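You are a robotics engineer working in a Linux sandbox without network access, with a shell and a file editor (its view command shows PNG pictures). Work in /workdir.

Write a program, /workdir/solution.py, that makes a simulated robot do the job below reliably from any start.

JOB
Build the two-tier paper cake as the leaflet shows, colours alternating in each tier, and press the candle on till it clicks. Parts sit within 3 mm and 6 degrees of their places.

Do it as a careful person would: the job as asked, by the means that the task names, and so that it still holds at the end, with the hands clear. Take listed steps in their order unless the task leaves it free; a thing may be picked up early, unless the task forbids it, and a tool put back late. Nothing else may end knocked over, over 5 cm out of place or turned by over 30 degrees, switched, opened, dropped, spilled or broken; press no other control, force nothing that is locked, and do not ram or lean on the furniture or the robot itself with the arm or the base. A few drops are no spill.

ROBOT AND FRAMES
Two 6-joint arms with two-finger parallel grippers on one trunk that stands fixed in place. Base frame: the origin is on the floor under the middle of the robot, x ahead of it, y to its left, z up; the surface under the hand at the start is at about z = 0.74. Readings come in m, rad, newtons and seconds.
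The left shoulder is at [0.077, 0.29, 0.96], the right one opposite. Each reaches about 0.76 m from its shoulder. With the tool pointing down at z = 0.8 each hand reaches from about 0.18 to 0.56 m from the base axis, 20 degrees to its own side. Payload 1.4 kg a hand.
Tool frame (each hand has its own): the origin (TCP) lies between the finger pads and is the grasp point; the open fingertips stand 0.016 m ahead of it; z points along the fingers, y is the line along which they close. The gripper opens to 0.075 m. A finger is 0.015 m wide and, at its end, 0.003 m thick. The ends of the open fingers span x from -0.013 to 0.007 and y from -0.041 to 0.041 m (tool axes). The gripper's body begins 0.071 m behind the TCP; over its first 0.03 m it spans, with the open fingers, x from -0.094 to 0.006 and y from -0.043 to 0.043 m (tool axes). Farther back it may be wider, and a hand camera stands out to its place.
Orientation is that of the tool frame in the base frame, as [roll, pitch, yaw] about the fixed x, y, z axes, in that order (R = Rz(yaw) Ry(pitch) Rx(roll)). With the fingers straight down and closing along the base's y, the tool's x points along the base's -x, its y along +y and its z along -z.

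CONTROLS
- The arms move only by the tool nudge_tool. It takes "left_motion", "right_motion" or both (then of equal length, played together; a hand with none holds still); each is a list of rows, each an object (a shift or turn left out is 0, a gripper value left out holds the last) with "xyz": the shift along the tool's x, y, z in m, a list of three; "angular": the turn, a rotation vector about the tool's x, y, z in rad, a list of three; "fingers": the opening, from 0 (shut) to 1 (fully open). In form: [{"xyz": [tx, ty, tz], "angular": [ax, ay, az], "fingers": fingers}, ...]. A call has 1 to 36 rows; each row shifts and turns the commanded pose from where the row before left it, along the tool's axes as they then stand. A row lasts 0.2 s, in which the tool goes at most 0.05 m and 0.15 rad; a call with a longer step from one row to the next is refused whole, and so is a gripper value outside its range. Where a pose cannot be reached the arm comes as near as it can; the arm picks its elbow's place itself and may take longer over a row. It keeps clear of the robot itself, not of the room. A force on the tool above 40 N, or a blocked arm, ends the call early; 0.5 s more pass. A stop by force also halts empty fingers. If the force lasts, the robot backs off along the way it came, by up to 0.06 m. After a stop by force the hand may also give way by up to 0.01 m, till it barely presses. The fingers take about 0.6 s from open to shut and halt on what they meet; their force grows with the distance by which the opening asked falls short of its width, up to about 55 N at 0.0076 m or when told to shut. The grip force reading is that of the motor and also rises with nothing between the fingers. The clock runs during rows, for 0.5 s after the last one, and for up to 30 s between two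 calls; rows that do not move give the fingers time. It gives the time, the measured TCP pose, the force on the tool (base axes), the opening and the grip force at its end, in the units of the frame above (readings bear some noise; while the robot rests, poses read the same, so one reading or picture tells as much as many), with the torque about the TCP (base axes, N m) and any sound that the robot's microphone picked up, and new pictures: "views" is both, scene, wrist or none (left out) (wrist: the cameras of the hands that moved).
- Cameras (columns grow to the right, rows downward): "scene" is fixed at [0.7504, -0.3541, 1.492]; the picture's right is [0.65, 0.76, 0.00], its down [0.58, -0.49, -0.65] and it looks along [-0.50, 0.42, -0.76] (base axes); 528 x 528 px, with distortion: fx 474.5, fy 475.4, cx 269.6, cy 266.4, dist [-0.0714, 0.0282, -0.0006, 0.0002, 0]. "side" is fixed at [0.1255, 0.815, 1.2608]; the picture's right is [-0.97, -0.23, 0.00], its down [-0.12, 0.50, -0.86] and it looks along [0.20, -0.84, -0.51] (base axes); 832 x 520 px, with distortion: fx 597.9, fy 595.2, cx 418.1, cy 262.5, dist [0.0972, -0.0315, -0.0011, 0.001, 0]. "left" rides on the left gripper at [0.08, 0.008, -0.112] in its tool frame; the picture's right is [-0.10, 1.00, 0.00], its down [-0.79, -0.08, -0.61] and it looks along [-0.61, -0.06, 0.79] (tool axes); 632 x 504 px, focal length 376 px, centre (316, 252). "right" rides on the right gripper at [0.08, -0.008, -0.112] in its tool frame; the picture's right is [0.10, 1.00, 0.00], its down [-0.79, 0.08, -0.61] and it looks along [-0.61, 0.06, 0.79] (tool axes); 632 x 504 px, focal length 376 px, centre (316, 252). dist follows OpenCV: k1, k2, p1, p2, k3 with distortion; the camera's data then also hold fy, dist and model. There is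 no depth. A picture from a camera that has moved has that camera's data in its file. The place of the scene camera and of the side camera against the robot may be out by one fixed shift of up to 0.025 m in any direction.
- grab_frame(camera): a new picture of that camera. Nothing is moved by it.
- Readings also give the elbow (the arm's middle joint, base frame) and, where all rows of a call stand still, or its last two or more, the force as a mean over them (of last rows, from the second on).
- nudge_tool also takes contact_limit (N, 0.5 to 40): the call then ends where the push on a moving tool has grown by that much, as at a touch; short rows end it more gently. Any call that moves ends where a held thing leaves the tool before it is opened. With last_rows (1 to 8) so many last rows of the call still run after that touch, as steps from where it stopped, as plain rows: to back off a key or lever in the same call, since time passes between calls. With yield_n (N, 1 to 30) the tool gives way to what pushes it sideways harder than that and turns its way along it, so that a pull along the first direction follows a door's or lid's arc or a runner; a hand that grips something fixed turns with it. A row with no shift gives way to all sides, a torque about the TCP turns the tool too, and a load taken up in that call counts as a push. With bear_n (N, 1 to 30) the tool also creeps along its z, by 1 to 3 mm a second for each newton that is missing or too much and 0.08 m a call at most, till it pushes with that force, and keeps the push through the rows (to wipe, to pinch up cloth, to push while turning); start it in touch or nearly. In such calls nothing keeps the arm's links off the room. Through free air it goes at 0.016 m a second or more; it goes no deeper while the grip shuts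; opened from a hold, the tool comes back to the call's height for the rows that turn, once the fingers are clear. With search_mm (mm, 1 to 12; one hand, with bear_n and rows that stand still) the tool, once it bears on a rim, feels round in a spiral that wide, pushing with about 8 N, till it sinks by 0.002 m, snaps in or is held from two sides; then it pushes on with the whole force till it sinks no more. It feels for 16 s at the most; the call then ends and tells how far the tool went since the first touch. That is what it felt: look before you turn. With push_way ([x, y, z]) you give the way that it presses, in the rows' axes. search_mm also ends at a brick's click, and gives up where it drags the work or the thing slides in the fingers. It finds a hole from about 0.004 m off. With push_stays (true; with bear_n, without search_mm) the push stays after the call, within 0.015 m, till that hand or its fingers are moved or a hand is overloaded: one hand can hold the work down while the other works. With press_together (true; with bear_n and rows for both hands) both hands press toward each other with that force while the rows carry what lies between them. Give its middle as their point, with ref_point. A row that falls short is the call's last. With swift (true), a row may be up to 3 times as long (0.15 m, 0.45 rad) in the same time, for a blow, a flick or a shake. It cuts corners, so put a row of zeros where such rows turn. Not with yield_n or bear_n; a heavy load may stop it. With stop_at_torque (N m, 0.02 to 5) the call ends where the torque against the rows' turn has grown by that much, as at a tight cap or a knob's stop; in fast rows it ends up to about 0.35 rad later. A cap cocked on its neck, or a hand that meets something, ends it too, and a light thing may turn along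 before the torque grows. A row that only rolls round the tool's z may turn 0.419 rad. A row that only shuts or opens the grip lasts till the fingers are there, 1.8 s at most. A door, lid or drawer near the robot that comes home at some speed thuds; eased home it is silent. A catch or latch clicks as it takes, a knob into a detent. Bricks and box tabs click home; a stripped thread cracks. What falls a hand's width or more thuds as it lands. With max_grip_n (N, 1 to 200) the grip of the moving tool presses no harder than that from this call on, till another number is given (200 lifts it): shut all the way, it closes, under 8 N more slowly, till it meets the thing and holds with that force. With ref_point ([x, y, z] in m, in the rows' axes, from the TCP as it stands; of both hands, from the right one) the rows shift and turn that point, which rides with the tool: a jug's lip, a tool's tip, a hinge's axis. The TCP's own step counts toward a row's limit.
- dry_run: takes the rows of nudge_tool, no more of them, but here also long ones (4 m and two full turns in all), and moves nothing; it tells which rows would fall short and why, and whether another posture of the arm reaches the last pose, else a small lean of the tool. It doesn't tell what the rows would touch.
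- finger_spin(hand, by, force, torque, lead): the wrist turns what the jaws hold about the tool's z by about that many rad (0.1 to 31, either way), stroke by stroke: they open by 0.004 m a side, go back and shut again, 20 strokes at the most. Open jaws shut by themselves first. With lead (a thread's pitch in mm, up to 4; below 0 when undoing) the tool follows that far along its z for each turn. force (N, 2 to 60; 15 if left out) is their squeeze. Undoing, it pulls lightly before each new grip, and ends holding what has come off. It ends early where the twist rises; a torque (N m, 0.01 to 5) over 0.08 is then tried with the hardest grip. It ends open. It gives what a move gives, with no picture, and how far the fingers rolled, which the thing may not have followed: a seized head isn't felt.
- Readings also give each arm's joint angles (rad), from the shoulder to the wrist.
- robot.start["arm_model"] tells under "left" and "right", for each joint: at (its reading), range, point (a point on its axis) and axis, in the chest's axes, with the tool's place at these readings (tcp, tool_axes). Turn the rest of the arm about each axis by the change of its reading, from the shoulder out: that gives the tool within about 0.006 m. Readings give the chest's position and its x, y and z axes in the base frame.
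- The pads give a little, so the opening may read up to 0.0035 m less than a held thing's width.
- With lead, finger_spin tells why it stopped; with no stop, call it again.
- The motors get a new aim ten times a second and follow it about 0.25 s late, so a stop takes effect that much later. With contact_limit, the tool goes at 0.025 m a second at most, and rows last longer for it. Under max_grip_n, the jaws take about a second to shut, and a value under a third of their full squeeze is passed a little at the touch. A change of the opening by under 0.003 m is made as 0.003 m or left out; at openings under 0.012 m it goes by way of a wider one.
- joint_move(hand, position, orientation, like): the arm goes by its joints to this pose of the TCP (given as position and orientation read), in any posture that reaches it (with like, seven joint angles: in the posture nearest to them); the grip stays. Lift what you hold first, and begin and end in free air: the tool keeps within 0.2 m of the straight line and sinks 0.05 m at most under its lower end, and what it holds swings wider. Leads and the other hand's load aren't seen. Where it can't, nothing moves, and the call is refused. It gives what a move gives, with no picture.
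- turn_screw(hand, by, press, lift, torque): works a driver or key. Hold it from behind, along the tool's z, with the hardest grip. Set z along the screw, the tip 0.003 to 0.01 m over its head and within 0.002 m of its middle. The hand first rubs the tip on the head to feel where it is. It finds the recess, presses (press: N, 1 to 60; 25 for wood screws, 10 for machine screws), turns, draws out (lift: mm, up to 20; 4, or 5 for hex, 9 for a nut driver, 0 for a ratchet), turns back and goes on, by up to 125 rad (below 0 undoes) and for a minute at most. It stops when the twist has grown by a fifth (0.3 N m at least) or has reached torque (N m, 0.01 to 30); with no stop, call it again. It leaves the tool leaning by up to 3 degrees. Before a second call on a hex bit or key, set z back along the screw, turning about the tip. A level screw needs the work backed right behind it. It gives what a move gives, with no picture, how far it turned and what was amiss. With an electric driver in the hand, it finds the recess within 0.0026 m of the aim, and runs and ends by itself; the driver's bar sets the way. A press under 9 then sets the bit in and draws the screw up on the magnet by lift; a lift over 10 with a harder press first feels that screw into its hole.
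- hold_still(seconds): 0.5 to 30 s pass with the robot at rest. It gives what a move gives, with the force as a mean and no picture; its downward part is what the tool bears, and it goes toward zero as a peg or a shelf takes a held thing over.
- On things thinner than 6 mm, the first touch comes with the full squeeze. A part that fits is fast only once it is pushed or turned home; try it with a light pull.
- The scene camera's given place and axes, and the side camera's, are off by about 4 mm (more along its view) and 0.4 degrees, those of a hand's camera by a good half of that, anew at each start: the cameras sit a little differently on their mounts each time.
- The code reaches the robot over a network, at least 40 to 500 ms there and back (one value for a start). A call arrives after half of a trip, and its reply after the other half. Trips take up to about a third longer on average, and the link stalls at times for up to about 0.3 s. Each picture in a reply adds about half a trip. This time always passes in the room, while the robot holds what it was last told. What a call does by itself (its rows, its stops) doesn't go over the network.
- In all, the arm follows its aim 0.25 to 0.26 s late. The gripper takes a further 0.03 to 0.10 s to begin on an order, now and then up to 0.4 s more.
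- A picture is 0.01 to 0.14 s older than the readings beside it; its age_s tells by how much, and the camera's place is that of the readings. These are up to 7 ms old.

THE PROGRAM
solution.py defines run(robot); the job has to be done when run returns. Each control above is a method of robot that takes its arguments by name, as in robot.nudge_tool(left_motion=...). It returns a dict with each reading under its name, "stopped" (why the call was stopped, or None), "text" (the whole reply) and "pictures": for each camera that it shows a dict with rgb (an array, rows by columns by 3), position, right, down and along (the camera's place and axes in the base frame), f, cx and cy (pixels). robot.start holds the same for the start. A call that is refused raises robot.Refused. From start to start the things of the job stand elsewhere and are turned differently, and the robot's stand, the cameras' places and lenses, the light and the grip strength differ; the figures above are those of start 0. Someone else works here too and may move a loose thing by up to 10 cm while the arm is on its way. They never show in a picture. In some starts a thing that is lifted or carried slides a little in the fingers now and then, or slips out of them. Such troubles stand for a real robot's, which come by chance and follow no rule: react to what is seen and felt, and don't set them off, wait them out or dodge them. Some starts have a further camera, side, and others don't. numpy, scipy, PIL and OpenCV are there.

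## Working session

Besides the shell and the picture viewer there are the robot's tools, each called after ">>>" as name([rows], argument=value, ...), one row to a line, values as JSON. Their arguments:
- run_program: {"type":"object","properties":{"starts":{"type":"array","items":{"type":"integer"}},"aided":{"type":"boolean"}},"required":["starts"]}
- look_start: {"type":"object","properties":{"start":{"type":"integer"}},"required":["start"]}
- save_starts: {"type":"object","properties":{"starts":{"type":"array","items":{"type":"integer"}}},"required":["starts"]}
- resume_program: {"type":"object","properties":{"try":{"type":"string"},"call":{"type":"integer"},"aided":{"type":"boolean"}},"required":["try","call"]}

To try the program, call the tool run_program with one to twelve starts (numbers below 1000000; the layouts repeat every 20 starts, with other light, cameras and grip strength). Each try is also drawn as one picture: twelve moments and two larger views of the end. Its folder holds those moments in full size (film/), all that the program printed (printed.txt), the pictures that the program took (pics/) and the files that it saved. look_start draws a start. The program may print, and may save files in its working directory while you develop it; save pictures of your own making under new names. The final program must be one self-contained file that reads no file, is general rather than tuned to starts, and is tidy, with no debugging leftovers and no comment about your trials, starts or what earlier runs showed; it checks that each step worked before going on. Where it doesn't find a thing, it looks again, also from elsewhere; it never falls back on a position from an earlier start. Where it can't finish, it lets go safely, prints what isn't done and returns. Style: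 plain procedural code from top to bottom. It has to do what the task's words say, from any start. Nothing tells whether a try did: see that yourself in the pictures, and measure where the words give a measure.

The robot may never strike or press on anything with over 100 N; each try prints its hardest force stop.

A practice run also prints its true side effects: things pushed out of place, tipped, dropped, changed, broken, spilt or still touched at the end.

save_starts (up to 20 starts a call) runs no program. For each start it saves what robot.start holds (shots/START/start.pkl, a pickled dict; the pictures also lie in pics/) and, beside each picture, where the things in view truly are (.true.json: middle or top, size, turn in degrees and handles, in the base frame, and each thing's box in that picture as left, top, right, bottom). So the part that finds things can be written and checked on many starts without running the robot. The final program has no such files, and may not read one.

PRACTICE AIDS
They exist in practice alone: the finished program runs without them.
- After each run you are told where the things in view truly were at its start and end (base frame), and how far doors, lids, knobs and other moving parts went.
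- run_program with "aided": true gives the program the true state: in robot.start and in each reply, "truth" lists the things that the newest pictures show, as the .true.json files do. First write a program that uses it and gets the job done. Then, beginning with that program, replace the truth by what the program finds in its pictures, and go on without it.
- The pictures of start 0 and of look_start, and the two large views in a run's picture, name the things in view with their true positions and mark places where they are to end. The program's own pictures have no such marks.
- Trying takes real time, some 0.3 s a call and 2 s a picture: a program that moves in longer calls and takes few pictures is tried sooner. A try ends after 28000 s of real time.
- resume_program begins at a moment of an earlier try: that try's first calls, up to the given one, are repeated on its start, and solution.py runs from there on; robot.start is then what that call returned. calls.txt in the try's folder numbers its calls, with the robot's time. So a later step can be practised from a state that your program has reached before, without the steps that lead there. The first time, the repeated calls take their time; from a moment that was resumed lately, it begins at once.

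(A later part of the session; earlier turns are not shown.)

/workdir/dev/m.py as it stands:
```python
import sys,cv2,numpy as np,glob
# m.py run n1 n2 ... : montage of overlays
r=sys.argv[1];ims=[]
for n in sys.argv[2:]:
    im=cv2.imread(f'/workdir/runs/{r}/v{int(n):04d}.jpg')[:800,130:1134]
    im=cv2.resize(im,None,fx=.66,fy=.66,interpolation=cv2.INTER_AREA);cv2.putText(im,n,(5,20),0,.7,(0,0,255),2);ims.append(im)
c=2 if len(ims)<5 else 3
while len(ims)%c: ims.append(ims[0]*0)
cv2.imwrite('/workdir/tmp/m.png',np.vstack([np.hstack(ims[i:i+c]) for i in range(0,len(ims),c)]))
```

```bash
cd /workdir && awk '$1>=395 && $1<=476' runs/033_start246/trace.txt | grep -v "travel" | cut -c1-135; python3 dev/m.py 033_start246 672 674 687 $(ls runs/033_start246/v04[5-7]* | sed 's/.*v0//; s/.jpg//' | tail -3)
```

```text
 395  670.1 settle True 2 [ 0.1  0.   0.  -0.2 -0.4 -0.3]
 396  672.7 glide z898 [ 1.8  3.5  9.4  1.3 -1.2  0.2] F [-1.1, -1.3, 0.0] gap 19.4
 397  672.7 look right 3:0.79 held [33.9  0.4 29.4] [  27.2 -118.4  -14.6]
 398  674.7 glide z909 [-0.4  0.1  0.2 -0.1  0.3  0.1] F [1.1, 0.1, -0.3] gap 19.4
 399  674.7 look right 3:0.79 held [34.6  0.4 27.1] [  26.7 -116.1  -15. ]
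 401  678.0 settle True 2 [ 0.1  0.2  0.9 -0.2  0.3  0. ]
 402  678.0 look right  held [34.6  0.4 26.9] [  26.6 -115.7  -15.1]
 403  681.2 glide z897 [ 2.8  3.1 10.3  1.2 -0.9  0.1] F [-1.1, -1.0, 1.9] gap 19.4
 404  681.2 look right  held [34.6  0.4 26.9] [  26.6 -115.7  -15.1]
 405  683.2 glide z908 [ 0.5 -0.3 -0.2  0.   0.  -0.1] F [1.0, 1.1, -0.1] gap 19.4
 406  683.2 look right  held [34.6  0.4 25.3] [  26.  -114.5  -15.1]
 409  687.9 settle True 3 [-0.   0.1  0.   0.2  0.2  0.1]
 410  687.9 look right  held [34.6  0.4 25.3] [  26.  -114.4  -15.1]
 411  690.8 glide z896 [ 2.5  2.7 10.7  1.4 -1.2 -0. ] F [-0.8, -0.7, 1.2] gap 19.4
 412  690.8 look right  held [34.6  0.4 25.3] [  26.  -114.5  -15.1]
 413  693.0 glide z907 [ 0.4 -0.7 -0.1  0.1  0.   0.1] F [0.2, 0.1, -0.4] gap 19.4
 414  693.0 look right 0:0.27 held [35.   0.4 23.6] [  25.2 -112.5  -15.3]
 419  700.8 settle True 5 [-0.1 -0.3  0.3  0.1 -0.   0.1]
 420  700.8 look right 0:0.27 held [34.9  0.4 23.5] [  25.2 -112.5  -15.3]
 421  704.0 glide z895 [ 2.8  3.  10.6  1.5 -1.3  0.1] F [-0.6, -1.0, 1.4] gap 19.4
 422  704.0 look right  held [34.9  0.4 23.5] [  25.2 -112.5  -15.3]
 423  708.7 glide z848 [13.7 15.7 47.7  7.1 -5.9 -0. ] F [0.9, -0.2, 4.5] gap 19.4
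 424  708.7 look right 0:0.32 held [45.9  0.  26. ] [  15.  -110.4   -9.8]
 425  713.7 glide z838 [18.9 19.9 52.6  8.2 -6.3 -0.4] F [1.8, 0.2, 3.3] gap 19.4
 426  713.7 look right 0:0.26 held [38.8  0.1 27.1] [  14.4 -116.3   -8.3]
 427  719.0 glide z831 [24.  20.3 54.6  8.3 -7.1 -1. ] F [2.7, 1.0, 4.1] gap 19.4
 428  719.0 look right 0:0.20 held [38.1  0.1 29.8] [   8.4 -120.2   -4. ]
 429  723.8 glide z931 [ 0.8 -0.4  0.8  0.2 -0.   0.1] F [0.3, 1.6, -0.4] gap 19.4
 431  728.8 look right 16:0.74 held [38.5  0.1 30.3] [   9.6 -121.8   -4.5]
 432  732.0 glide z811 [ 6.1  2.7 10.6  0.7 -2.2  0.1] F [-1.1, -1.2, 1.4] gap 19.4
 433  732.0 look right 16:0.70 held [38.5  0.1 30.4] [   9.6 -121.8   -4.5]
 434  735.1 glide z800 [13.   4.9 21.2  1.5 -4.6 -0. ] F [-2.8, 0.0, 2.1] gap 19.4
 436  739.2 glide z860 [ 3.2  0.9  4.7  0.3 -0.8 -0. ] F [0.4, -0.3, 0.5] gap 35.3
 437  739.2 look right 9:0.16? 16:0.78 
 437  739.2 SEATED 1:1.8/1.1 2:1.3/0.9 3:6.1/3.3 4:1.1/0.8 5:0.4/0.9 6:1.7/1.0 7:8.7/2.4 8:1.3/1.4 misfits [3, 7]
 437  739.2 INSPECT
 442  751.8 look left 0:0.73 1:0.86 2:0.78 3:0.77 4:0.78 5:0.78 6:0.75 7:0.74 8:0.68 9:0.18? 11:0.71 12:0.77 16:0.71 
 442  751.8 SEATED 1:0.8/0.6 2:0.5/0.9 3:0.7/0.2 4:1.1/0.7 5:0.5/0.8 6:1.3/0.7 7:1.0/0.5 8:0.4/0.3 misfits []
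 447  762.2 look right 0:0.46 6:0.76 9:0.81 12:0.72 15:0.84 16:0.72 
 447  762.2 PLAN right board#9 seat 0 lean -33 spin 15 cost 1.84 cpu 0.7
 449  768.0 look right 9:0.80 15:0.72 16:0.75 
 450  770.9 glide z826 [-1.2  1.2 -0.7 -0.1  0.2  0.3] F [0.1, 0.5, 0.2] gap 35.9
 451  770.9 look right 9:0.80 16:0.76 
 451  770.9 settle True 0 [-1.3  1.3 -0.7 -0.1  0.3  0.3]
 452  773.4 glide z802 [-0.1  1.5 -0.5 -0.  -0.1  0.2] F [0.1, 1.2, -0.1] gap 35.9
 453  773.4 look right 9:0.74 15:0.72 16:0.74 
 456  777.9 settle True 3 [-0.3  0.9 -0.3 -0.3 -0.   0.1]
 458  780.7 look right 15:0.75 16:0.74 held [22.7  0.2 43.3] [  19.4 -145.9   -5.4]
 459  783.2 glide z822 [-1.2 -0.3 -3.3 -0.1  0.2 -0. ] F [-0.5, 0.6, -1.1] gap 19.8
 459  783.2 PICK True gap 19.8 9.6
 461  789.0 look right 8:0.53 held [22.7 -0.1 43.1] [  19.3 -146.    -5.9]
 462  791.6 glide z914 [-0.6 -0.7 -1.6 -0.1  0.2 -0.1] F [-1.1, -2.0, -0.3] gap 19.8
 463  791.6 look right 8:0.51 held [22.7 -0.1 43.1] [  19.3 -146.    -5.9]
 469  800.4 settle True 6 [-0.3 -0.1 -1.  -0.   0.1 -0.1]
 470  800.4 look right 8:0.49 held [22.7 -0.1 43.1] [  19.3 -146.    -5.9]
 471  803.5 glide z902 [-0.6  0.2 -0.6  0.   0.1 -0.1] F [-0.8, 0.0, -1.2] gap 19.8
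 472  803.5 look right 6:0.57 8:0.55 held [22.8 -0.1 43.1] [  19.3 -146.    -5.9]
 473  808.4 glide z845 [ 0.4  0.4  1.4  0.2 -0.  -0.2] F [-2.0, -0.5, -0.6] gap 19.8
 474  808.4 look right 1:0.73 2:0.59 3:0.60 4:0.54 6:0.56 8:0.58 held [22.8 -0.1 43.1] [  19.3 -146.    -5.9]
 476  813.3 glide z891 [ 0.1 -0.4 -0.6 -0.   0.  -0. ] F [-0.2, -1.2, -0.2] gap 34.8
```

View /workdir/tmp/m.png

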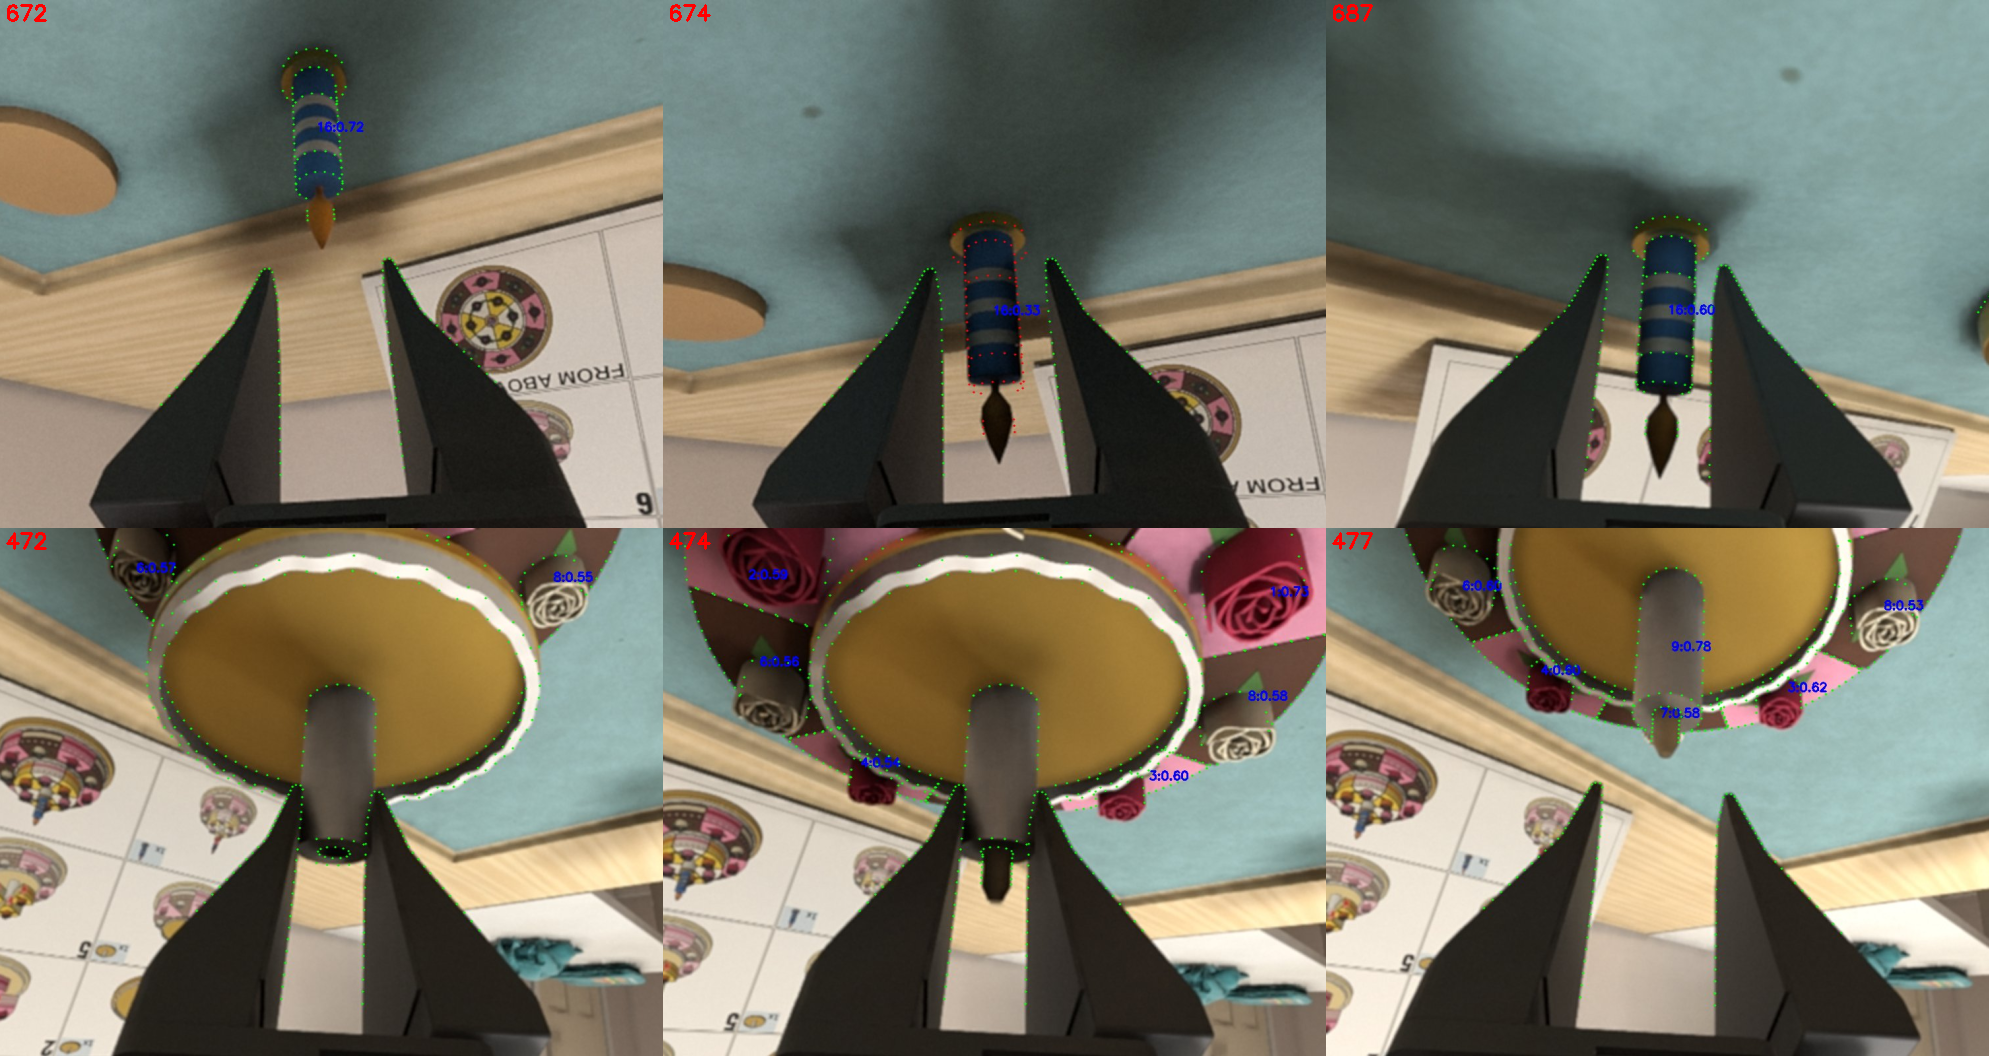

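```bash
cd /workdir && awk '$1>=325 && $1<=392' runs/033_start246/trace.txt | grep -A100 "PLAN.*board" | cut -c1-135 | head -42
```

```text
(no output)
```

```bash
cd /workdir; wc -l src/*.py; awk '$1>=250 && $1<=430' runs/033_start246/trace.txt | grep -A75 "PLAN.*board" | cut -c1-220 | head -120
```

```text
   79 src/p1_geometry.py
  180 src/p2_models.py
  124 src/p3_arms.py
  562 src/p4_vision.py
  212 src/p5_motion.py
  171 src/p6_plan.py
  564 src/p7_job.py
 1892 total
 269  493.4 PLAN right board#9 seat 0 lean -33 spin 15 cost 2.14 cpu 0.7
 271  500.2 travel left [250. 440. 960.] [ 0.3  0.6  0.7  0.  -0.4  0.2] q [-0.57  0.03  1.85  1.16  1.56 -0.54]
 273  506.1 travel right [ 509. -195.  851.] [-1.6  0.1 -2.   0.3  0.6  0. ] q [ 0.22  0.48  1.82  0.28  1.53 -0.01]
 274  506.1 look right 9:0.80 16:0.73 
 275  509.0 glide z826 [-0.6 -1.4 -0.7 -0.   0.2 -0.1] F [0.2, -0.2, -0.5] gap 37.0
 276  509.0 look right 9:0.80 16:0.74 
 276  509.0 settle True 0 [-0.7 -1.7 -0.7 -0.1  0.2 -0. ]
 277  511.3 glide z801 [-0.  -1.4  0.  -0.1  0.1 -0.2] F [0.4, -0.2, 0.2] gap 37.0
 278  511.3 look right 9:0.75 16:0.73 
 279  512.9 settle True 1 [-0.1 -0.9  0.5  0.1  0.1 -0.1]
 281  515.9 look right 16:0.73 held [22.9 -0.1 44.1] [  19.1 -146.    -5.7]
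 282  518.5 glide z822 [-1.4 -1.  -3.2 -0.1  0.3 -0. ] F [0.4, 0.6, -0.1] gap 19.9
 282  518.5 PICK True gap 19.9 10.6
 283  524.3 travel right [430. 103. 926.] [-2.2 -1.9 -2.9 -0.2  0.7 -0.2] q [0.8  0.82 0.94 0.82 1.56 0.05]
 284  524.3 look right 8:0.33 held [22.8 -0.  43.9] [  19.1 -145.9   -5.7]
 285  526.8 glide z915 [ 0.7 -0.2  1.  -0.1 -0.   0. ] F [0.4, 0.4, 0.2] gap 19.9
 286  526.8 look right 8:0.31 held [22.8 -0.  43.9] [  19.1 -145.9   -5.7]
 293  537.2 settle False 7 [-1.5 -1.4 -0.5 -0.1  0.5  0.3]
 294  537.2 look right 6:0.13 8:0.37 held [22.8 -0.  43.9] [  19.1 -145.9   -5.7]
 301  547.7 settle False 7 [-0.6 -0.5  0.1  0.1  0.4  0.2]
 302  547.7 look right 6:0.15 8:0.32 held [22.8 -0.  43.8] [  19.1 -145.9   -5.7]
 309  558.2 settle False 7 [-0.1  0.6  0.   0.3  0.2  0.3]
 310  560.8 glide z903 [ 4.6  5.5  5.6  1.4 -1.2  0.2] F [1.3, 1.7, 2.0] gap 19.6
 311  560.8 look right 8:0.23 held [22.9 -0.  43.8] [  19.1 -145.9   -5.7]
 312  563.2 glide z913 [-1.6 -1.1 -2.3 -0.3  0.2 -0.1] F [-0.3, 1.4, 0.1] gap 19.6
 313  563.2 look right 3:0.04 8:0.14 held [27.5  0.2 38.8] [  23.2 -135.    -8.7]
 320  573.5 settle False 7 [-0.4 -0.1 -0.6 -0.2 -0.  -0. ]
 321  573.5 look right 3:0.14 8:0.23 held [27.6  0.3 38.6] [  23.2 -135.    -8.7]
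 322  576.6 glide z901 [ 1.9  2.5  7.6  0.6 -0.7 -0. ] F [1.5, 2.1, 1.7] gap 19.4
 323  576.6 look right 3:0.15 8:0.21 held [27.6  0.3 38.6] [  23.2 -135.    -8.7]
 324  578.9 glide z912 [ 0.1 -0.5 -1.8 -0.3  0.   0. ] F [-0.3, 0.0, -0.7] gap 19.4
 325  578.9 look right 3:0.11 4:0.03 8:0.25 held [29.4  0.3 36.4] [  25.8 -131.1  -10.5]
 330  586.5 settle True 5 [-0.1  0.  -0.4 -0.2 -0.2 -0.3]
 331  586.5 look right 3:0.12 4:0.03 8:0.09 held [29.9  0.3 35.8] [  26.4 -130.   -11. ]
 332  589.5 glide z900 [ 1.6  3.2  7.4  0.8 -0.6  0.1] F [-1.1, 0.1, -0.7] gap 19.4
 333  589.5 look right 3:0.13 8:0.05 held [29.9  0.3 35.8] [  26.4 -130.   -11. ]
 334  591.8 glide z911 [ 0.3 -0.4 -0.9 -0.3  0.2 -0.1] F [1.2, 1.1, -0.1] gap 19.4
 335  591.8 look right 3:0.14 held [31.6  0.4 33.8] [  28.  -125.9  -12.8]
 342  602.1 settle False 7 [-0.2  0.4 -0.6 -0.1  0.2  0. ]
 343  602.1 look right 3:0.18 held [31.6  0.4 33.8] [  28.  -125.9  -12.8]
 344  605.1 glide z899 [ 1.8  2.   7.5  0.8 -0.6  0. ] F [-0.4, 0.2, 0.8] gap 19.4
 345  605.1 look right 3:0.19 held [31.6  0.4 33.8] [  28.  -125.9  -12.8]
 346  607.4 glide z911 [-0.1  0.9  0.3  0.2  0.1  0.1] F [0.7, 0.7, -0.3] gap 19.4
 347  607.4 look right 3:0.21 7:0.12 held [32.3  0.4 32.8] [  28.1 -124.2  -13.3]
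 352  614.9 settle True 5 [-0.2 -0.3 -0.5 -0.   0.3  0. ]
 353  614.9 look right 3:0.21 7:0.27 held [32.3  0.4 32.8] [  28.1 -124.2  -13.3]
 354  618.0 glide z899 [ 1.6  2.7  7.3  1.  -0.7  0.1] F [0.2, 0.3, 0.9] gap 19.4
 355  618.0 look right 3:0.19 7:0.07 held [32.3  0.4 32.8] [  28.1 -124.2  -13.3]
 356  620.3 glide z911 [ 0.  -0.8 -0.7 -0.1  0.3 -0.1] F [1.0, -0.2, -0.2] gap 19.4
 357  620.3 look right 3:0.21? 7:0.07 held [33.   0.4 31.8] [  28.  -122.1  -13.9]
 361  626.6 settle True 4 [0.2 0.2 0.4 0.1 0.3 0.1]
 362  626.6 look right 3:0.27? 7:0.09? held [33.2  0.4 31.6] [  27.9 -121.8  -13.9]
 363  630.0 glide z899 [ 1.9  2.6  7.   1.  -0.7  0.1] F [-0.5, -0.2, 0.8] gap 19.4
 364  630.0 look right 3:0.27? 7:0.11? held [33.2  0.4 31.6] [  27.9 -121.8  -13.9]
 365  632.2 glide z910 [-0.  -0.3  0.5  0.2  0.2 -0.2] F [-0.5, 0.0, -0.7] gap 19.4
 366  632.2 look right 3:0.22? 7:0.09? held [33.9  0.4 30.3] [  27.5 -119.8  -14.3]
 367  635.4 glide z898 [ 1.3  3.   7.   0.9 -0.6 -0. ] F [-0.5, -1.0, 0.9] gap 19.4
 368  635.4 look right 3:0.68 7:0.62 held [33.9  0.4 30.3] [  27.5 -119.8  -14.3]
 369  637.8 glide z910 [ 0.6  0.5  0.2  0.  -0.3 -0. ] F [-0.4, -0.4, -0.9] gap 19.4
 370  637.8 look right 3:0.76 7:0.59 held [34.2  0.4 29.6] [  27.3 -118.8  -14.5]
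 375  645.3 settle True 5 [-0.3 -0.1 -0.1 -0.1 -0.2 -0. ]
 376  645.3 look right 3:0.72 7:0.62 held [34.   0.4 29.7] [  27.3 -118.8  -14.5]
 377  648.5 glide z898 [ 1.6  2.5  8.9  0.8 -1.   0. ] F [-1.7, -1.1, 1.4] gap 19.4
 378  648.5 look right 3:0.78 7:0.60 held [34.   0.4 29.7] [  27.3 -118.8  -14.5]
 379  650.4 glide z910 [-0.7 -0.9 -1.4 -0.3  0.1 -0.2] F [0.2, 0.3, 0.0] gap 19.4
 380  650.4 look right 3:0.66 7:0.54 held [34.   0.4 29.5] [  27.2 -118.4  -14.6]
 384  656.6 settle True 4 [ 0.1  0.2  0.4 -0.1 -0.3 -0.2]
 385  656.6 look right 3:0.73 7:0.61 held [33.9  0.4 29.4] [  27.2 -118.4  -14.6]
 392  666.8 settle False 7 [-0.5  0.2 -0.3 -0.1 -0.2  0. ]
 393  666.8 look right 3:0.77 7:0.67 held [33.9  0.4 29.4] [  27.2 -118.4  -14.6]
 395  670.1 settle True 2 [ 0.1  0.   0.  -0.2 -0.4 -0.3]
 396  672.7 glide z898 [ 1.8  3.5  9.4  1.3 -1.2  0.2] F [-1.1, -1.3, 0.0] gap 19.4
 397  672.7 look right 3:0.79 held [33.9  0.4 29.4] [  27.2 -118.4  -14.6]
 398  674.7 glide z909 [-0.4  0.1  0.2 -0.1  0.3  0.1] F [1.1, 0.1, -0.3] gap 19.4
 399  674.7 look right 3:0.79 held [34.6  0.4 27.1] [  26.7 -116.1  -15. ]
 401  678.0 settle True 2 [ 0.1  0.2  0.9 -0.2  0.3  0. ]
```

```bash
cd /workdir; cat src/p7*.py
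```

```text
# ---------------------------------------------------------------- the cake

SEATS = {"pink": (0, 90, 180, 270), "brown": (45, 135, 225, 315), "board": (0,),
         "yellow": (30, 150, 270), "white": (90, 210, 330), "candle": (0,)}
DOWEL_TOP = 117.5
NEAT = 0.6


def only(kind):
    return state["parts"][KIT.index(kind)]


def seated(kinds=SEATS):
    return [part for part in state["parts"] if part["kind"] in kinds and part["seat"] is not None]


def cake():
    return [only("drum")] + seated()


def base_of(kind):
    return only("drum" if kind in LARGE + ("board",) else "board")


def phase_of(tier, seat=None):
    """How a tier is turned, going by the wedges beside a seat or else by all of its wedges."""
    mates = [part for part in seated(tier) if part["seat"] != seat]
    beside = [part for part in mates if seat is not None and abs(wrapped((part["seat"] - seat) * DEGREE)) < 1.1]
    if not mates:
        return state["phase"] if tier == LARGE else phase_of(LARGE)
    spans = [carried(part["pose"], 1.2 * MODELS[part["kind"]]["middle"]) - base_of(tier[0])["pose"][:3, 3]
             for part in beside or mates]
    angles = [np.arctan2(span[1], span[0]) - part["seat"] * DEGREE for span, part in zip(spans, beside or mates)]
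    return np.angle(np.exp(1j * np.array(angles)).sum())


def seat_pose(kind, seat, whole_tier=False):
    """Where a part belongs."""
    base = base_of(kind)
    model = MODELS[base["kind"]]
    if MODELS[kind]["round"]:
        height = carried(base["pose"], model["hub"] * UP)[2]
        return frame(np.r_[carried(only("drum")["pose"], DOWEL_TOP * UP)[:2], height])
    tier, outward = (LARGE, 0.9) if kind in LARGE else (SMALL, -0.2)
    angle = phase_of(tier, None if whole_tier else seat) + seat * DEGREE
    return frame(carried(base["pose"], model["floor"] * UP), angle * UP) @ frame((outward, 0, 0))


def offset_of(part, goal):
    """How far a part's middle lies from where goal has it, in the axes of goal, and how far it is turned."""
    model, pose = MODELS[part["kind"]], inv(goal) @ pose_of(part)
    turn = tilt(pose) if model["round"] else norm(rotation_vector(pose))
    return carried(pose, model["middle"]) - model["middle"], turn


def shake_cake(shift):
    """Allow that a touch has shifted the drum with all that is on it, and turned the board."""
    loosen_level(cake(), shift, shift / 100)
    if seated(SMALL):
        loosen_level(seated(("board",) + SMALL), 0.1 * shift, shift / 25)


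def shake_tier(kind):
    """Allow that a wedge of this kind has pushed the others of its tier."""
    shake_cake(0.5)
    for mate in seated(LARGE if kind in LARGE else SMALL):
        loosen_level([mate], 0.6, 0.01)


def floor_height(kind):
    """How high a part of this kind stands when it is on the cake."""
    drum, board = MODELS["drum"], MODELS["board"]
    above_board = board["floor"] if kind in SMALL else board["hub"] if kind == "candle" else 0
    return TRAY_HEIGHT + (drum["floor"] if kind in LARGE else drum["hub"] + above_board)


def attach(hand, part, pose):
    """Note that the fingers have closed on a part that had this pose in the tool frame."""
    model = MODELS[part["kind"]]
    part.update(hand=hand, seat=None, looks=None)
    put(part, shifted(pose, (0, -carried(pose, model["grip"] + 6 * UP)[1], 0)))
    loosen([part], pads_of(part), (0.5, 0.25, 0.5, 0.008, 0.008, 0.02))


def detach(part, height):
    """Note that a part has been let go, to stand level at this height."""
    pose, middle = pose_of(part), MODELS[part["kind"]]["middle"]
    part.update(hand=None, fell=False)
    put(part, frame(np.r_[carried(pose, middle)[:2], height + middle[2]], heading(pose) * UP) @ frame(-middle))
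    loosen_level([part], 1.0, 0.03, *((3, 0.08) if "stub" in MODELS[part["kind"]] else ()))
    if part["kind"] in ("board", "candle") and part["seat"] is not None:
        tie_to_dowel(part)


def tie_to_dowel(part):
    """A part that is threaded on the dowel shares the drum's axis."""
    drum = only("drum")
    put(part, frame(np.r_[drum["pose"][:2, 3], floor_height(part["kind"])]))
    link = np.eye(SIZE)
    link[part["columns"], drum["columns"]] = adjoint(inv(centre_of(part)) @ centre_of(drum))
    state["spread"] = link @ state["spread"] @ link.T
    loosen_level([part], 0.25, 0)


# ---------------------------------------------------------------- finding

MIDDLE = [(410, 80), (540, 80), (260, 80)]
SURVEY = [(330, 270), (470, 270), (330, -150), (470, -150), (220, -120), (220, 300), (600, -120), (600, 270),
          (280, 450), (450, 450), (280, -310), (450, -310)]


def look_at(place, distance=350.0, hand=None, twist=0.0, best_lean=-0.1):
    """Look down on a place of the table, with the nearer hand if none is named."""
    hand = hand or nearer_hand(place)
    arm, target, stands = state[hand], np.r_[place[:2], TRAY_HEIGHT], []
    out = target - arm["points"][0]
    for lean in np.arange(-0.5, 0.8, 0.1):
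        tool = tool_pose(NONE, 0.6 * np.arctan2(out[1], out[0]) + twist, lean)
        tool = shifted(tool, target - carried(tool, arm["mount"][:3, 3] + distance * np.array([-0.34, 0, 0.94])))
        too_near = max(250 - tool[0, 3], 0)
        tool[0, 3] += too_near
        joints = joints_for(arm, tool)[0]
        if joints[2] > LEAST_ELBOW and joint_room(arm, joints) > 0.06:
            stands.append((abs(lean - best_lean) + too_near / 100, tool))
    if not stands:
        return None
    use(hand)
    travel(hand, min(stands, key=lambda stand: stand[0])[1], None if held_by(hand) else FULL_GAP)
    return look(hand)


def link_arms():
    """Show the drum to each hand from two sides: it has no look-alike, so it ties their views together."""
    drum = only("drum")
    for hand in HANDS[::-1]:
        views = 0
        for place, twist in zip(MIDDLE + SURVEY, 8 * [0.4, -0.4]):
            look_at(place if drum["doubt"] else middle_of(drum), 330, hand, twist)
            views += (drum["match"] or 0) > GOOD_MATCH
            if views == 2:
                break
        else:
            return False
    state["linked"] = True
    return True


def recentre():
    """Pictures fix only how things lie to one another: shift all so that the hands are, on average, as read."""
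    shift = np.zeros(3)
    for arm in (state[hand] for hand in HANDS):
        joints = model_joints(arm, tool_pose((380, arm["points"][0, 1] / 2, 800)))[0]
        shift[:2] += (chain(arm, joints)[0] - true_tool(arm, joints)[0])[:2, 3] / 2
    for hand in HANDS:
        state[hand]["errors"][STAND][:3] += shift
    for part in known_parts():
        part["pose"] = shifted(part["pose"], shift)
    state["tray"] += shift[:2]


def search(parts):
    """Look from one place after another until all of these parts are found, or one that has fallen."""
    def found():
        return not any(part["doubt"] for part in parts) or any(part["fell"] and not part["doubt"] for part in parts)

    last_seen = [middle_of(part) for part in parts if part["doubt"] and part["pose"] is not None]
    for distance, twist in ((350, 0), (270, 0.5), (300, -0.5)):
        for place in last_seen + MIDDLE[:1] + SURVEY + MIDDLE:
            if found():
                return
            look_at(place, distance, twist=twist)


# ---------------------------------------------------------------- handling

def let_go(hand, height):
    """Open the fingers, rise, and see where the part stands."""
    part = held_by(hand)
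    detach(part, height)
    set_fingers(hand, MODELS[part["kind"]]["width"] + 14)
    glide(hand, shifted(tool_now(hand), (65 if part["kind"] == "candle" else 45) * UP), 10)
    look(hand)


def clear_of_slab(part, pose):
    """The pose, drawn out from under the robot's slab."""
    nearest = carried(pose, MODELS[part["kind"]]["edges"][:, :3])[:, 0].min()
    return shifted(pose, (max(SLAB[0] + 17 - nearest, 0), 0, 0))


def stays_put(way):
    """Look again whether the part is still where the carry was planned for."""
    look(way["hand"])
    shift, turn = offset_of(way["part"], way["source"])
    return not way["part"]["doubt"] and norm(shift) < 12 and turn < 0.25


def close_on(way):
    """Close the fingers on a part's grip and give its pose in the tool frame. None if it has moved or is missed."""
    hand, part, grasp = way["hand"], way["part"], way["grasp"]
    model = MODELS[part["kind"]]
    just_above = (model["bulk"][:, 2].max() - model["grip"][2] + 6) * UP
    use(hand)
    travel(hand, hover_of(part["pose"] @ grasp, max(50, just_above[2] + 15)), model["width"] + OPEN_BY)
    loosen_level([part], 1.5, 0.03, *((5, 0.08) if askew(part) else ()))
    if not stays_put(way) or part["match"] is None:
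        return None
    glide(hand, shifted(part["pose"] @ grasp, just_above), 6)
    if not stays_put(way):
        return None
    settle(hand, shifted(part["pose"] @ grasp, just_above), NONE, 2.5, 5)
    glide(hand, part["pose"] @ grasp, 6)
    if not stays_put(way) or (tool_now(hand) - part["pose"] @ grasp)[2, 3] > 9:
        return None
    settle(hand, part["pose"] @ grasp, NONE, 1.2, 1.3)
    pose = inv(tool_now(hand)) @ part["pose"]
    if norm((pose @ grasp)[:3, 3]) > 4.5:
        return None
    set_fingers(hand, 0, max_grip_n=10)
    if abs(gap_now(hand) - model["width"]) > 3.5:
        loosen_level([part], 4, 0.1)
        return None
    return pose


def pick_up(way):
    """Grip a part and lift it. False if that did not work."""
    hand, part, pose = way["hand"], way["part"], close_on(way)
    if pose is None:
        return False
    attach(hand, part, pose)
    look_holding(hand)
    place = pose_of(part)
    drawn = clear_of_slab(part, place)
    if norm(drawn - place) > 1:
        bring(hand, shifted(place, 9 * UP), 3)
        bring(hand, shifted(drawn, 11 * UP), 4)
    bring(hand, shifted(drawn, 20 * UP), 6)
    return True


def back_off(way):
    """Let go and rise with no part set in place, and count it against that grasp."""
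    hand, part = way["hand"], way["part"]
    if part["hand"]:
        detach(part, TRAY_HEIGHT)
        part.update(doubt=True, fell=True)
    set_fingers(hand, MODELS[part["kind"]]["width"] + OPEN_BY)
    glide(hand, shifted(tool_now(hand), 50 * UP), 10)
    look(hand)
    part["failed"][hand] += 0.5 * (1 + np.cos(SPINS - way["spin"]))


def tool_for(part, pose):
    """The tool's pose that gives the held part this pose, and the point of the tool at the part's foot.

    A part that has swung in the fingers may put that out of reach; it is then tipped about its foot.
    """
    arm, tool = state[part["hand"]], pose @ inv(part["pose"])
    foot = carried(part["pose"], MODELS[part["kind"]]["middle"] * (1, 1, 0))
    pivot = frame(carried(tool, foot))
    axis = np.cross(pivot[:3, 3] - arm["points"][0], UP)
    for _ in range(20):
        if joints_for(arm, tool)[0][2] < LEAST_ELBOW - 0.03:
            tool = pivot @ frame(NONE, 0.5 * DEGREE * axis / norm(axis)) @ inv(pivot) @ tool
    return tool, foot


def bring(hand, pose, step=8.0, free=True):
    glide(hand, tool_for(held_by(hand), pose)[0], step, free=free)


def hold_at(hand, pose, level, upward):
    return settle(hand, *tool_for(held_by(hand), pose), level, upward)


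def set_down(hand, rest):
    """Stand the held part at a free place."""
    rest = clear_of_slab(held_by(hand), rest)
    travel(hand, tool_for(held_by(hand), shifted(rest, 60 * UP))[0])
    look_holding(hand)
    bring(hand, shifted(rest, 10 * UP))
    look(hand)
    bring(hand, shifted(rest, -UP), 3, False)
    let_go(hand, rest[2, 3])


def approach(hand, goal):
    """Carry the held part to a place over the cake. False if the cake is not where it was."""
    travel(hand, tool_for(held_by(hand), goal)[0])
    before = middle_of(only("drum"))
    shake_cake(1.0)
    look_holding(hand)
    return not only("drum")["doubt"] and norm(middle_of(only("drum")) - before) < 15


def outer_rise(part, goal):
    """How far the outer end of a wedge is above where goal has it."""
    return carried(inv(goal) @ pose_of(part), MODELS[part["kind"]]["middle"] * (2, 1, 0))[2]


def seat_wedge(way):
    """Lower a wedge beside its seat, slide it in toward the hub over the rim, and set it down."""
    hand, part, kind = way["hand"], way["part"], way["part"]["kind"]
    model, base = MODELS[kind], MODELS[base_of(kind)["kind"]]
    over_rim = base["rim"] - base["floor"] + 5

    def goal(outward, upward):
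        return seat_pose(kind, way["seat"]) @ frame((outward, 0, upward))

    if not approach(hand, goal(model["aside"], model["rise"])):
        return False
    for inward, slack in ((0.8, 2.2), (1.4, 2.2), (2.2, 3), (3.2, 3)):
        bring(hand, goal(model["aside"], model["height"] + 6), 6, False)
        look_holding(hand)
        hold_at(hand, goal(model["aside"], model["height"] + 6), 1.5, 3)
        bring(hand, goal(model["aside"] - 2, over_rim + 7), 6)
        bring(hand, goal(-inward, over_rim), 2.5, False)
        shake_cake(0.5)
        look(hand)
        hold_at(hand, goal(-inward, over_rim), 0.8, 2)
        bring(hand, goal(-inward, -1.5), 3, False)
        shake_tier(kind)
        look(hand)
        if outer_rise(part, goal(0, 0)) < slack:
            if norm(offset_of(part, goal(0, 0))[0][:2]) > 0.9:
                hold_at(hand, goal(0, 0), 0.5, 2)
                shake_cake(1.0)
            part["seat"] = way["seat"]
            let_go(hand, floor_height(kind))
            return True
    bring(hand, goal(model["aside"], model["rise"]), 5, False)
    return False


def trim(way):
    """Take a seated wedge by its rose and slide it to its place."""
    hand, part, pose = way["hand"], way["part"], close_on(way)
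    if pose is None:
        back_off(way)
        return
    attach(hand, part, pose)
    look_holding(hand)
    hold_at(hand, seat_pose(part["kind"], way["seat"], True), 0.4, 2)
    shake_tier(part["kind"])
    part["seat"] = way["seat"]
    let_go(hand, floor_height(part["kind"]))


def thread(way):
    """Bring the hole of the held part over the dowel and lower it until the dowel is in."""
    hand, part = way["hand"], way["part"]

    def goal(height, aside=NONE):
        tip = carried(only("drum")["pose"], DOWEL_TOP * UP)
        return frame(tip + height * UP + aside, heading(way["goal"]) * UP)

    if not approach(hand, goal(MODELS[part["kind"]]["hover"])):
        return None
    for aside in np.vstack([NONE, NONE, 1.5 * spokes(4), 2.8 * spokes(7)]):
        bring(hand, goal(3, aside), 4)
        for _ in range(3):
            look_holding(hand)
            if norm((inv(goal(3, aside)) @ pose_of(part))[:2, 3]) < 0.5:
                break
            hold_at(hand, goal(3, aside), 0.4, 1.5)
        bring(hand, goal(-9, aside), 2, False)
        shake_cake(0.3)
        look_holding(hand)
        if offset_of(part, goal(0))[0][2] < -2.5:
            return goal
    bring(hand, goal(20), 4)
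    return None


def seat_board(way):
    """Thread the board on the dowel and let it down onto the lower tier."""
    hand, part = way["hand"], way["part"]
    goal = thread(way)
    if goal is None:
        return False
    for depth, slack in ((1, 3), (6, 3), (14, 5)):
        bring(hand, goal(MODELS["drum"]["hub"] - DOWEL_TOP - depth), 4, False)
        shake_cake(1.0)
        look_holding(hand)
        if pose_of(part)[2, 3] < floor_height("board") + slack:
            part["seat"] = 0
            let_go(hand, floor_height("board"))
            return True
    bring(hand, goal(20), 4, False)
    return False


def seat_candle(way):
    """Set the candle on the dowel and press harder step by step until it clicks."""
    hand, part = way["hand"], way["part"]
    goal = thread(way)
    if goal is None:
        return False
    set_fingers(hand, 0, max_grip_n=200)
    tool, foot = tool_for(part, goal(floor_height("candle") - TRAY_HEIGHT - DOWEL_TOP))
    for force in range(4, 40, 4):
        if state["clicked"] or not press(hand, tool, foot, [force - 2] + 4 * [force]):
            break
    press(hand, tool, foot, np.linspace(force, 0, 6))
    look_holding(hand)
    if not state["clicked"] and pose_of(part)[2, 3] > floor_height("candle") + 1.5:
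        bring(hand, goal(20), 4, False)
        return False
    part["seat"] = 0
    let_go(hand, floor_height("candle"))
    return True


def carry(way):
    """Do one planned carry; a part that finds no seat goes back to where it came from."""
    hand, part = way["hand"], way["part"]
    try:
        if part["seat"] is not None:
            trim(way)
        elif not pick_up(way):
            back_off(way)
        elif way["seat"] is None:
            set_down(hand, way["goal"])
        elif not {"board": seat_board, "candle": seat_candle}.get(part["kind"], seat_wedge)(way):
            set_down(hand, way["source"])
    except state["robot"].Refused:
        anchor(hand)
        if part["hand"]:
            set_down(hand, way["source"])
        raise
    except RuntimeError as slip:
        print(slip)
        back_off(way)


def twist_of_tiers():
    """How far the upper tier has to turn to stand to the lower one as in the leaflet."""
    return wrapped(phase_of(LARGE) - phase_of(SMALL))


def turn_board(higher):
    """Take the board by the top of its tube, above the wedges, and turn the upper tier right."""
    board = only("board")
    way = way_in_place(board, higher)
    if way is None:
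        return
    if close_on(way) is not None:
        turn = board["pose"] @ frame(NONE, twist_of_tiers() * UP) @ inv(board["pose"])
        glide(way["hand"], turn @ tool_now(way["hand"]), free=False)
        for part in seated(SMALL):
            part["pose"] = turn @ part["pose"]
    shake_cake(1.5)
    back_off(way)


def misfit(part):
    """How badly a part sits on the cake: 1 is the limit, and under NEAT it is left alone."""
    shift, turn = offset_of(part, seat_pose(part["kind"], part["seat"], True))
    return max(norm(shift) / 2.8, turn / (5.5 * DEGREE)) + part["doubt"]


def on_cake(part):
    return norm((middle_of(part) - middle_of(only("drum")))[:2]) < MODELS["drum"]["size"]


def worst_of(tier, limit):
    """Look over a tier, from several sides if need be. Give the wedge that sits worst, if that is beyond limit."""
    for twist, lean in ((0.4, -0.1), (-0.4, 0.35), (0.8, 0.35), (-0.8, 0.1)):
        for part in seated(tier):
            loosen_level([part], 0.7, 0.015)
        look_at(middle_of(only("drum")), 290, twist=twist, best_lean=lean)
        worst = max(seated(tier), key=misfit)
        if misfit(worst) < limit:
            return None
        if twist < 0 and not worst["doubt"]:
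            break
    return worst


def inspect(tier, limit):
    """Slide the wedges of a tier right. One that stays amiss gives up its seat, to be set anew."""
    for _ in range(5):
        part = worst_of(tier, limit)
        if part is None or part["fixes"] >= (4 if misfit(part) > 1 else 2):
            return
        part["fixes"] += 1
        way = None if part["doubt"] or part["fixes"] > 2 else way_in_place(part)
        if way:
            carry(way)
        elif misfit(part) > 1:
            part.update(seat=None, fell=part["doubt"])
        if part["seat"] is None:
            return


def next_kind():
    return next((kind for kind in SEATS if len(seated([kind])) < len(SEATS[kind])), None)


def build():
    """Seat the parts in the leaflet's order. Give the reason if that can't go on."""
    if not link_arms():
        return "the drum was not found"
    recentre()
    search(state["parts"])
    state["phase"] = np.angle(sum(np.exp(4j * heading(part["pose"])) for part in known_parts()
                                  if part["kind"] in LARGE)) / 4
    setbacks = turns = 0
    for _ in range(50):
        kind = next_kind()
        if kind is None:
            return None
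        if kind == "candle" and abs(twist_of_tiers()) > 2.5 * DEGREE and turns < 3:
            turn_board(7 + 3 * turns)
            inspect(SMALL, NEAT)
            turns += 1
            continue
        parts = [part for part in state["parts"] if part["kind"] == kind and part["seat"] is None]
        seats = [seat for seat in SEATS[kind] if seat not in [part["seat"] for part in seated([kind])]]
        recentre()
        search([only("drum")])
        search(parts)
        parts = [part for part in parts if not part["doubt"]]
        if not parts or only("drum")["doubt"]:
            return f"the {'drum' if parts else kind + ' part'} was not found"
        way = plan([part for part in parts if part["fell"] or on_cake(part)] or parts, seats)
        if way is None:
            setbacks += 1
            if setbacks > 3:
                return f"no hand can carry the {kind} part"
            for part in parts:
                part.update(doubt=True, failed=dict.fromkeys(HANDS, 0.0))
            continue
        carry(way)
        tier = SMALL if seated(["board"]) else LARGE
        if next_kind() != kind and kind != "board":
            inspect(tier, NEAT)
        elif any(misfit(part) > 1 for part in seated(tier)):
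            inspect(tier, 1)
    return "too many carries failed"


def run(robot):
    state.update(robot=robot, working=None, linked=False, clicked=False)
    start_filter(robot.start)
    for hand in HANDS:
        study(hand, robot.start["pictures"][hand])
    try:
        for hand in HANDS:
            anchor(hand)
            park(hand)
        trouble = build()
        use(None)
    except robot.Refused as refusal:
        trouble = f"a move was refused: {refusal}"
    missing = [part["kind"] for part in state["parts"][1:] if part["seat"] is None]
    crooked = [part["kind"] for part in seated() if misfit(part) > 1 and not part["doubt"]]
    if trouble:
        print(f"Not done, as {trouble}. Not on the cake: {', '.join(missing)}.")
    elif crooked:
        print(f"The cake is built, but these parts may not sit right: {', '.join(crooked)}.")
    else:
        print("The cake is built and the candle is on.")
```

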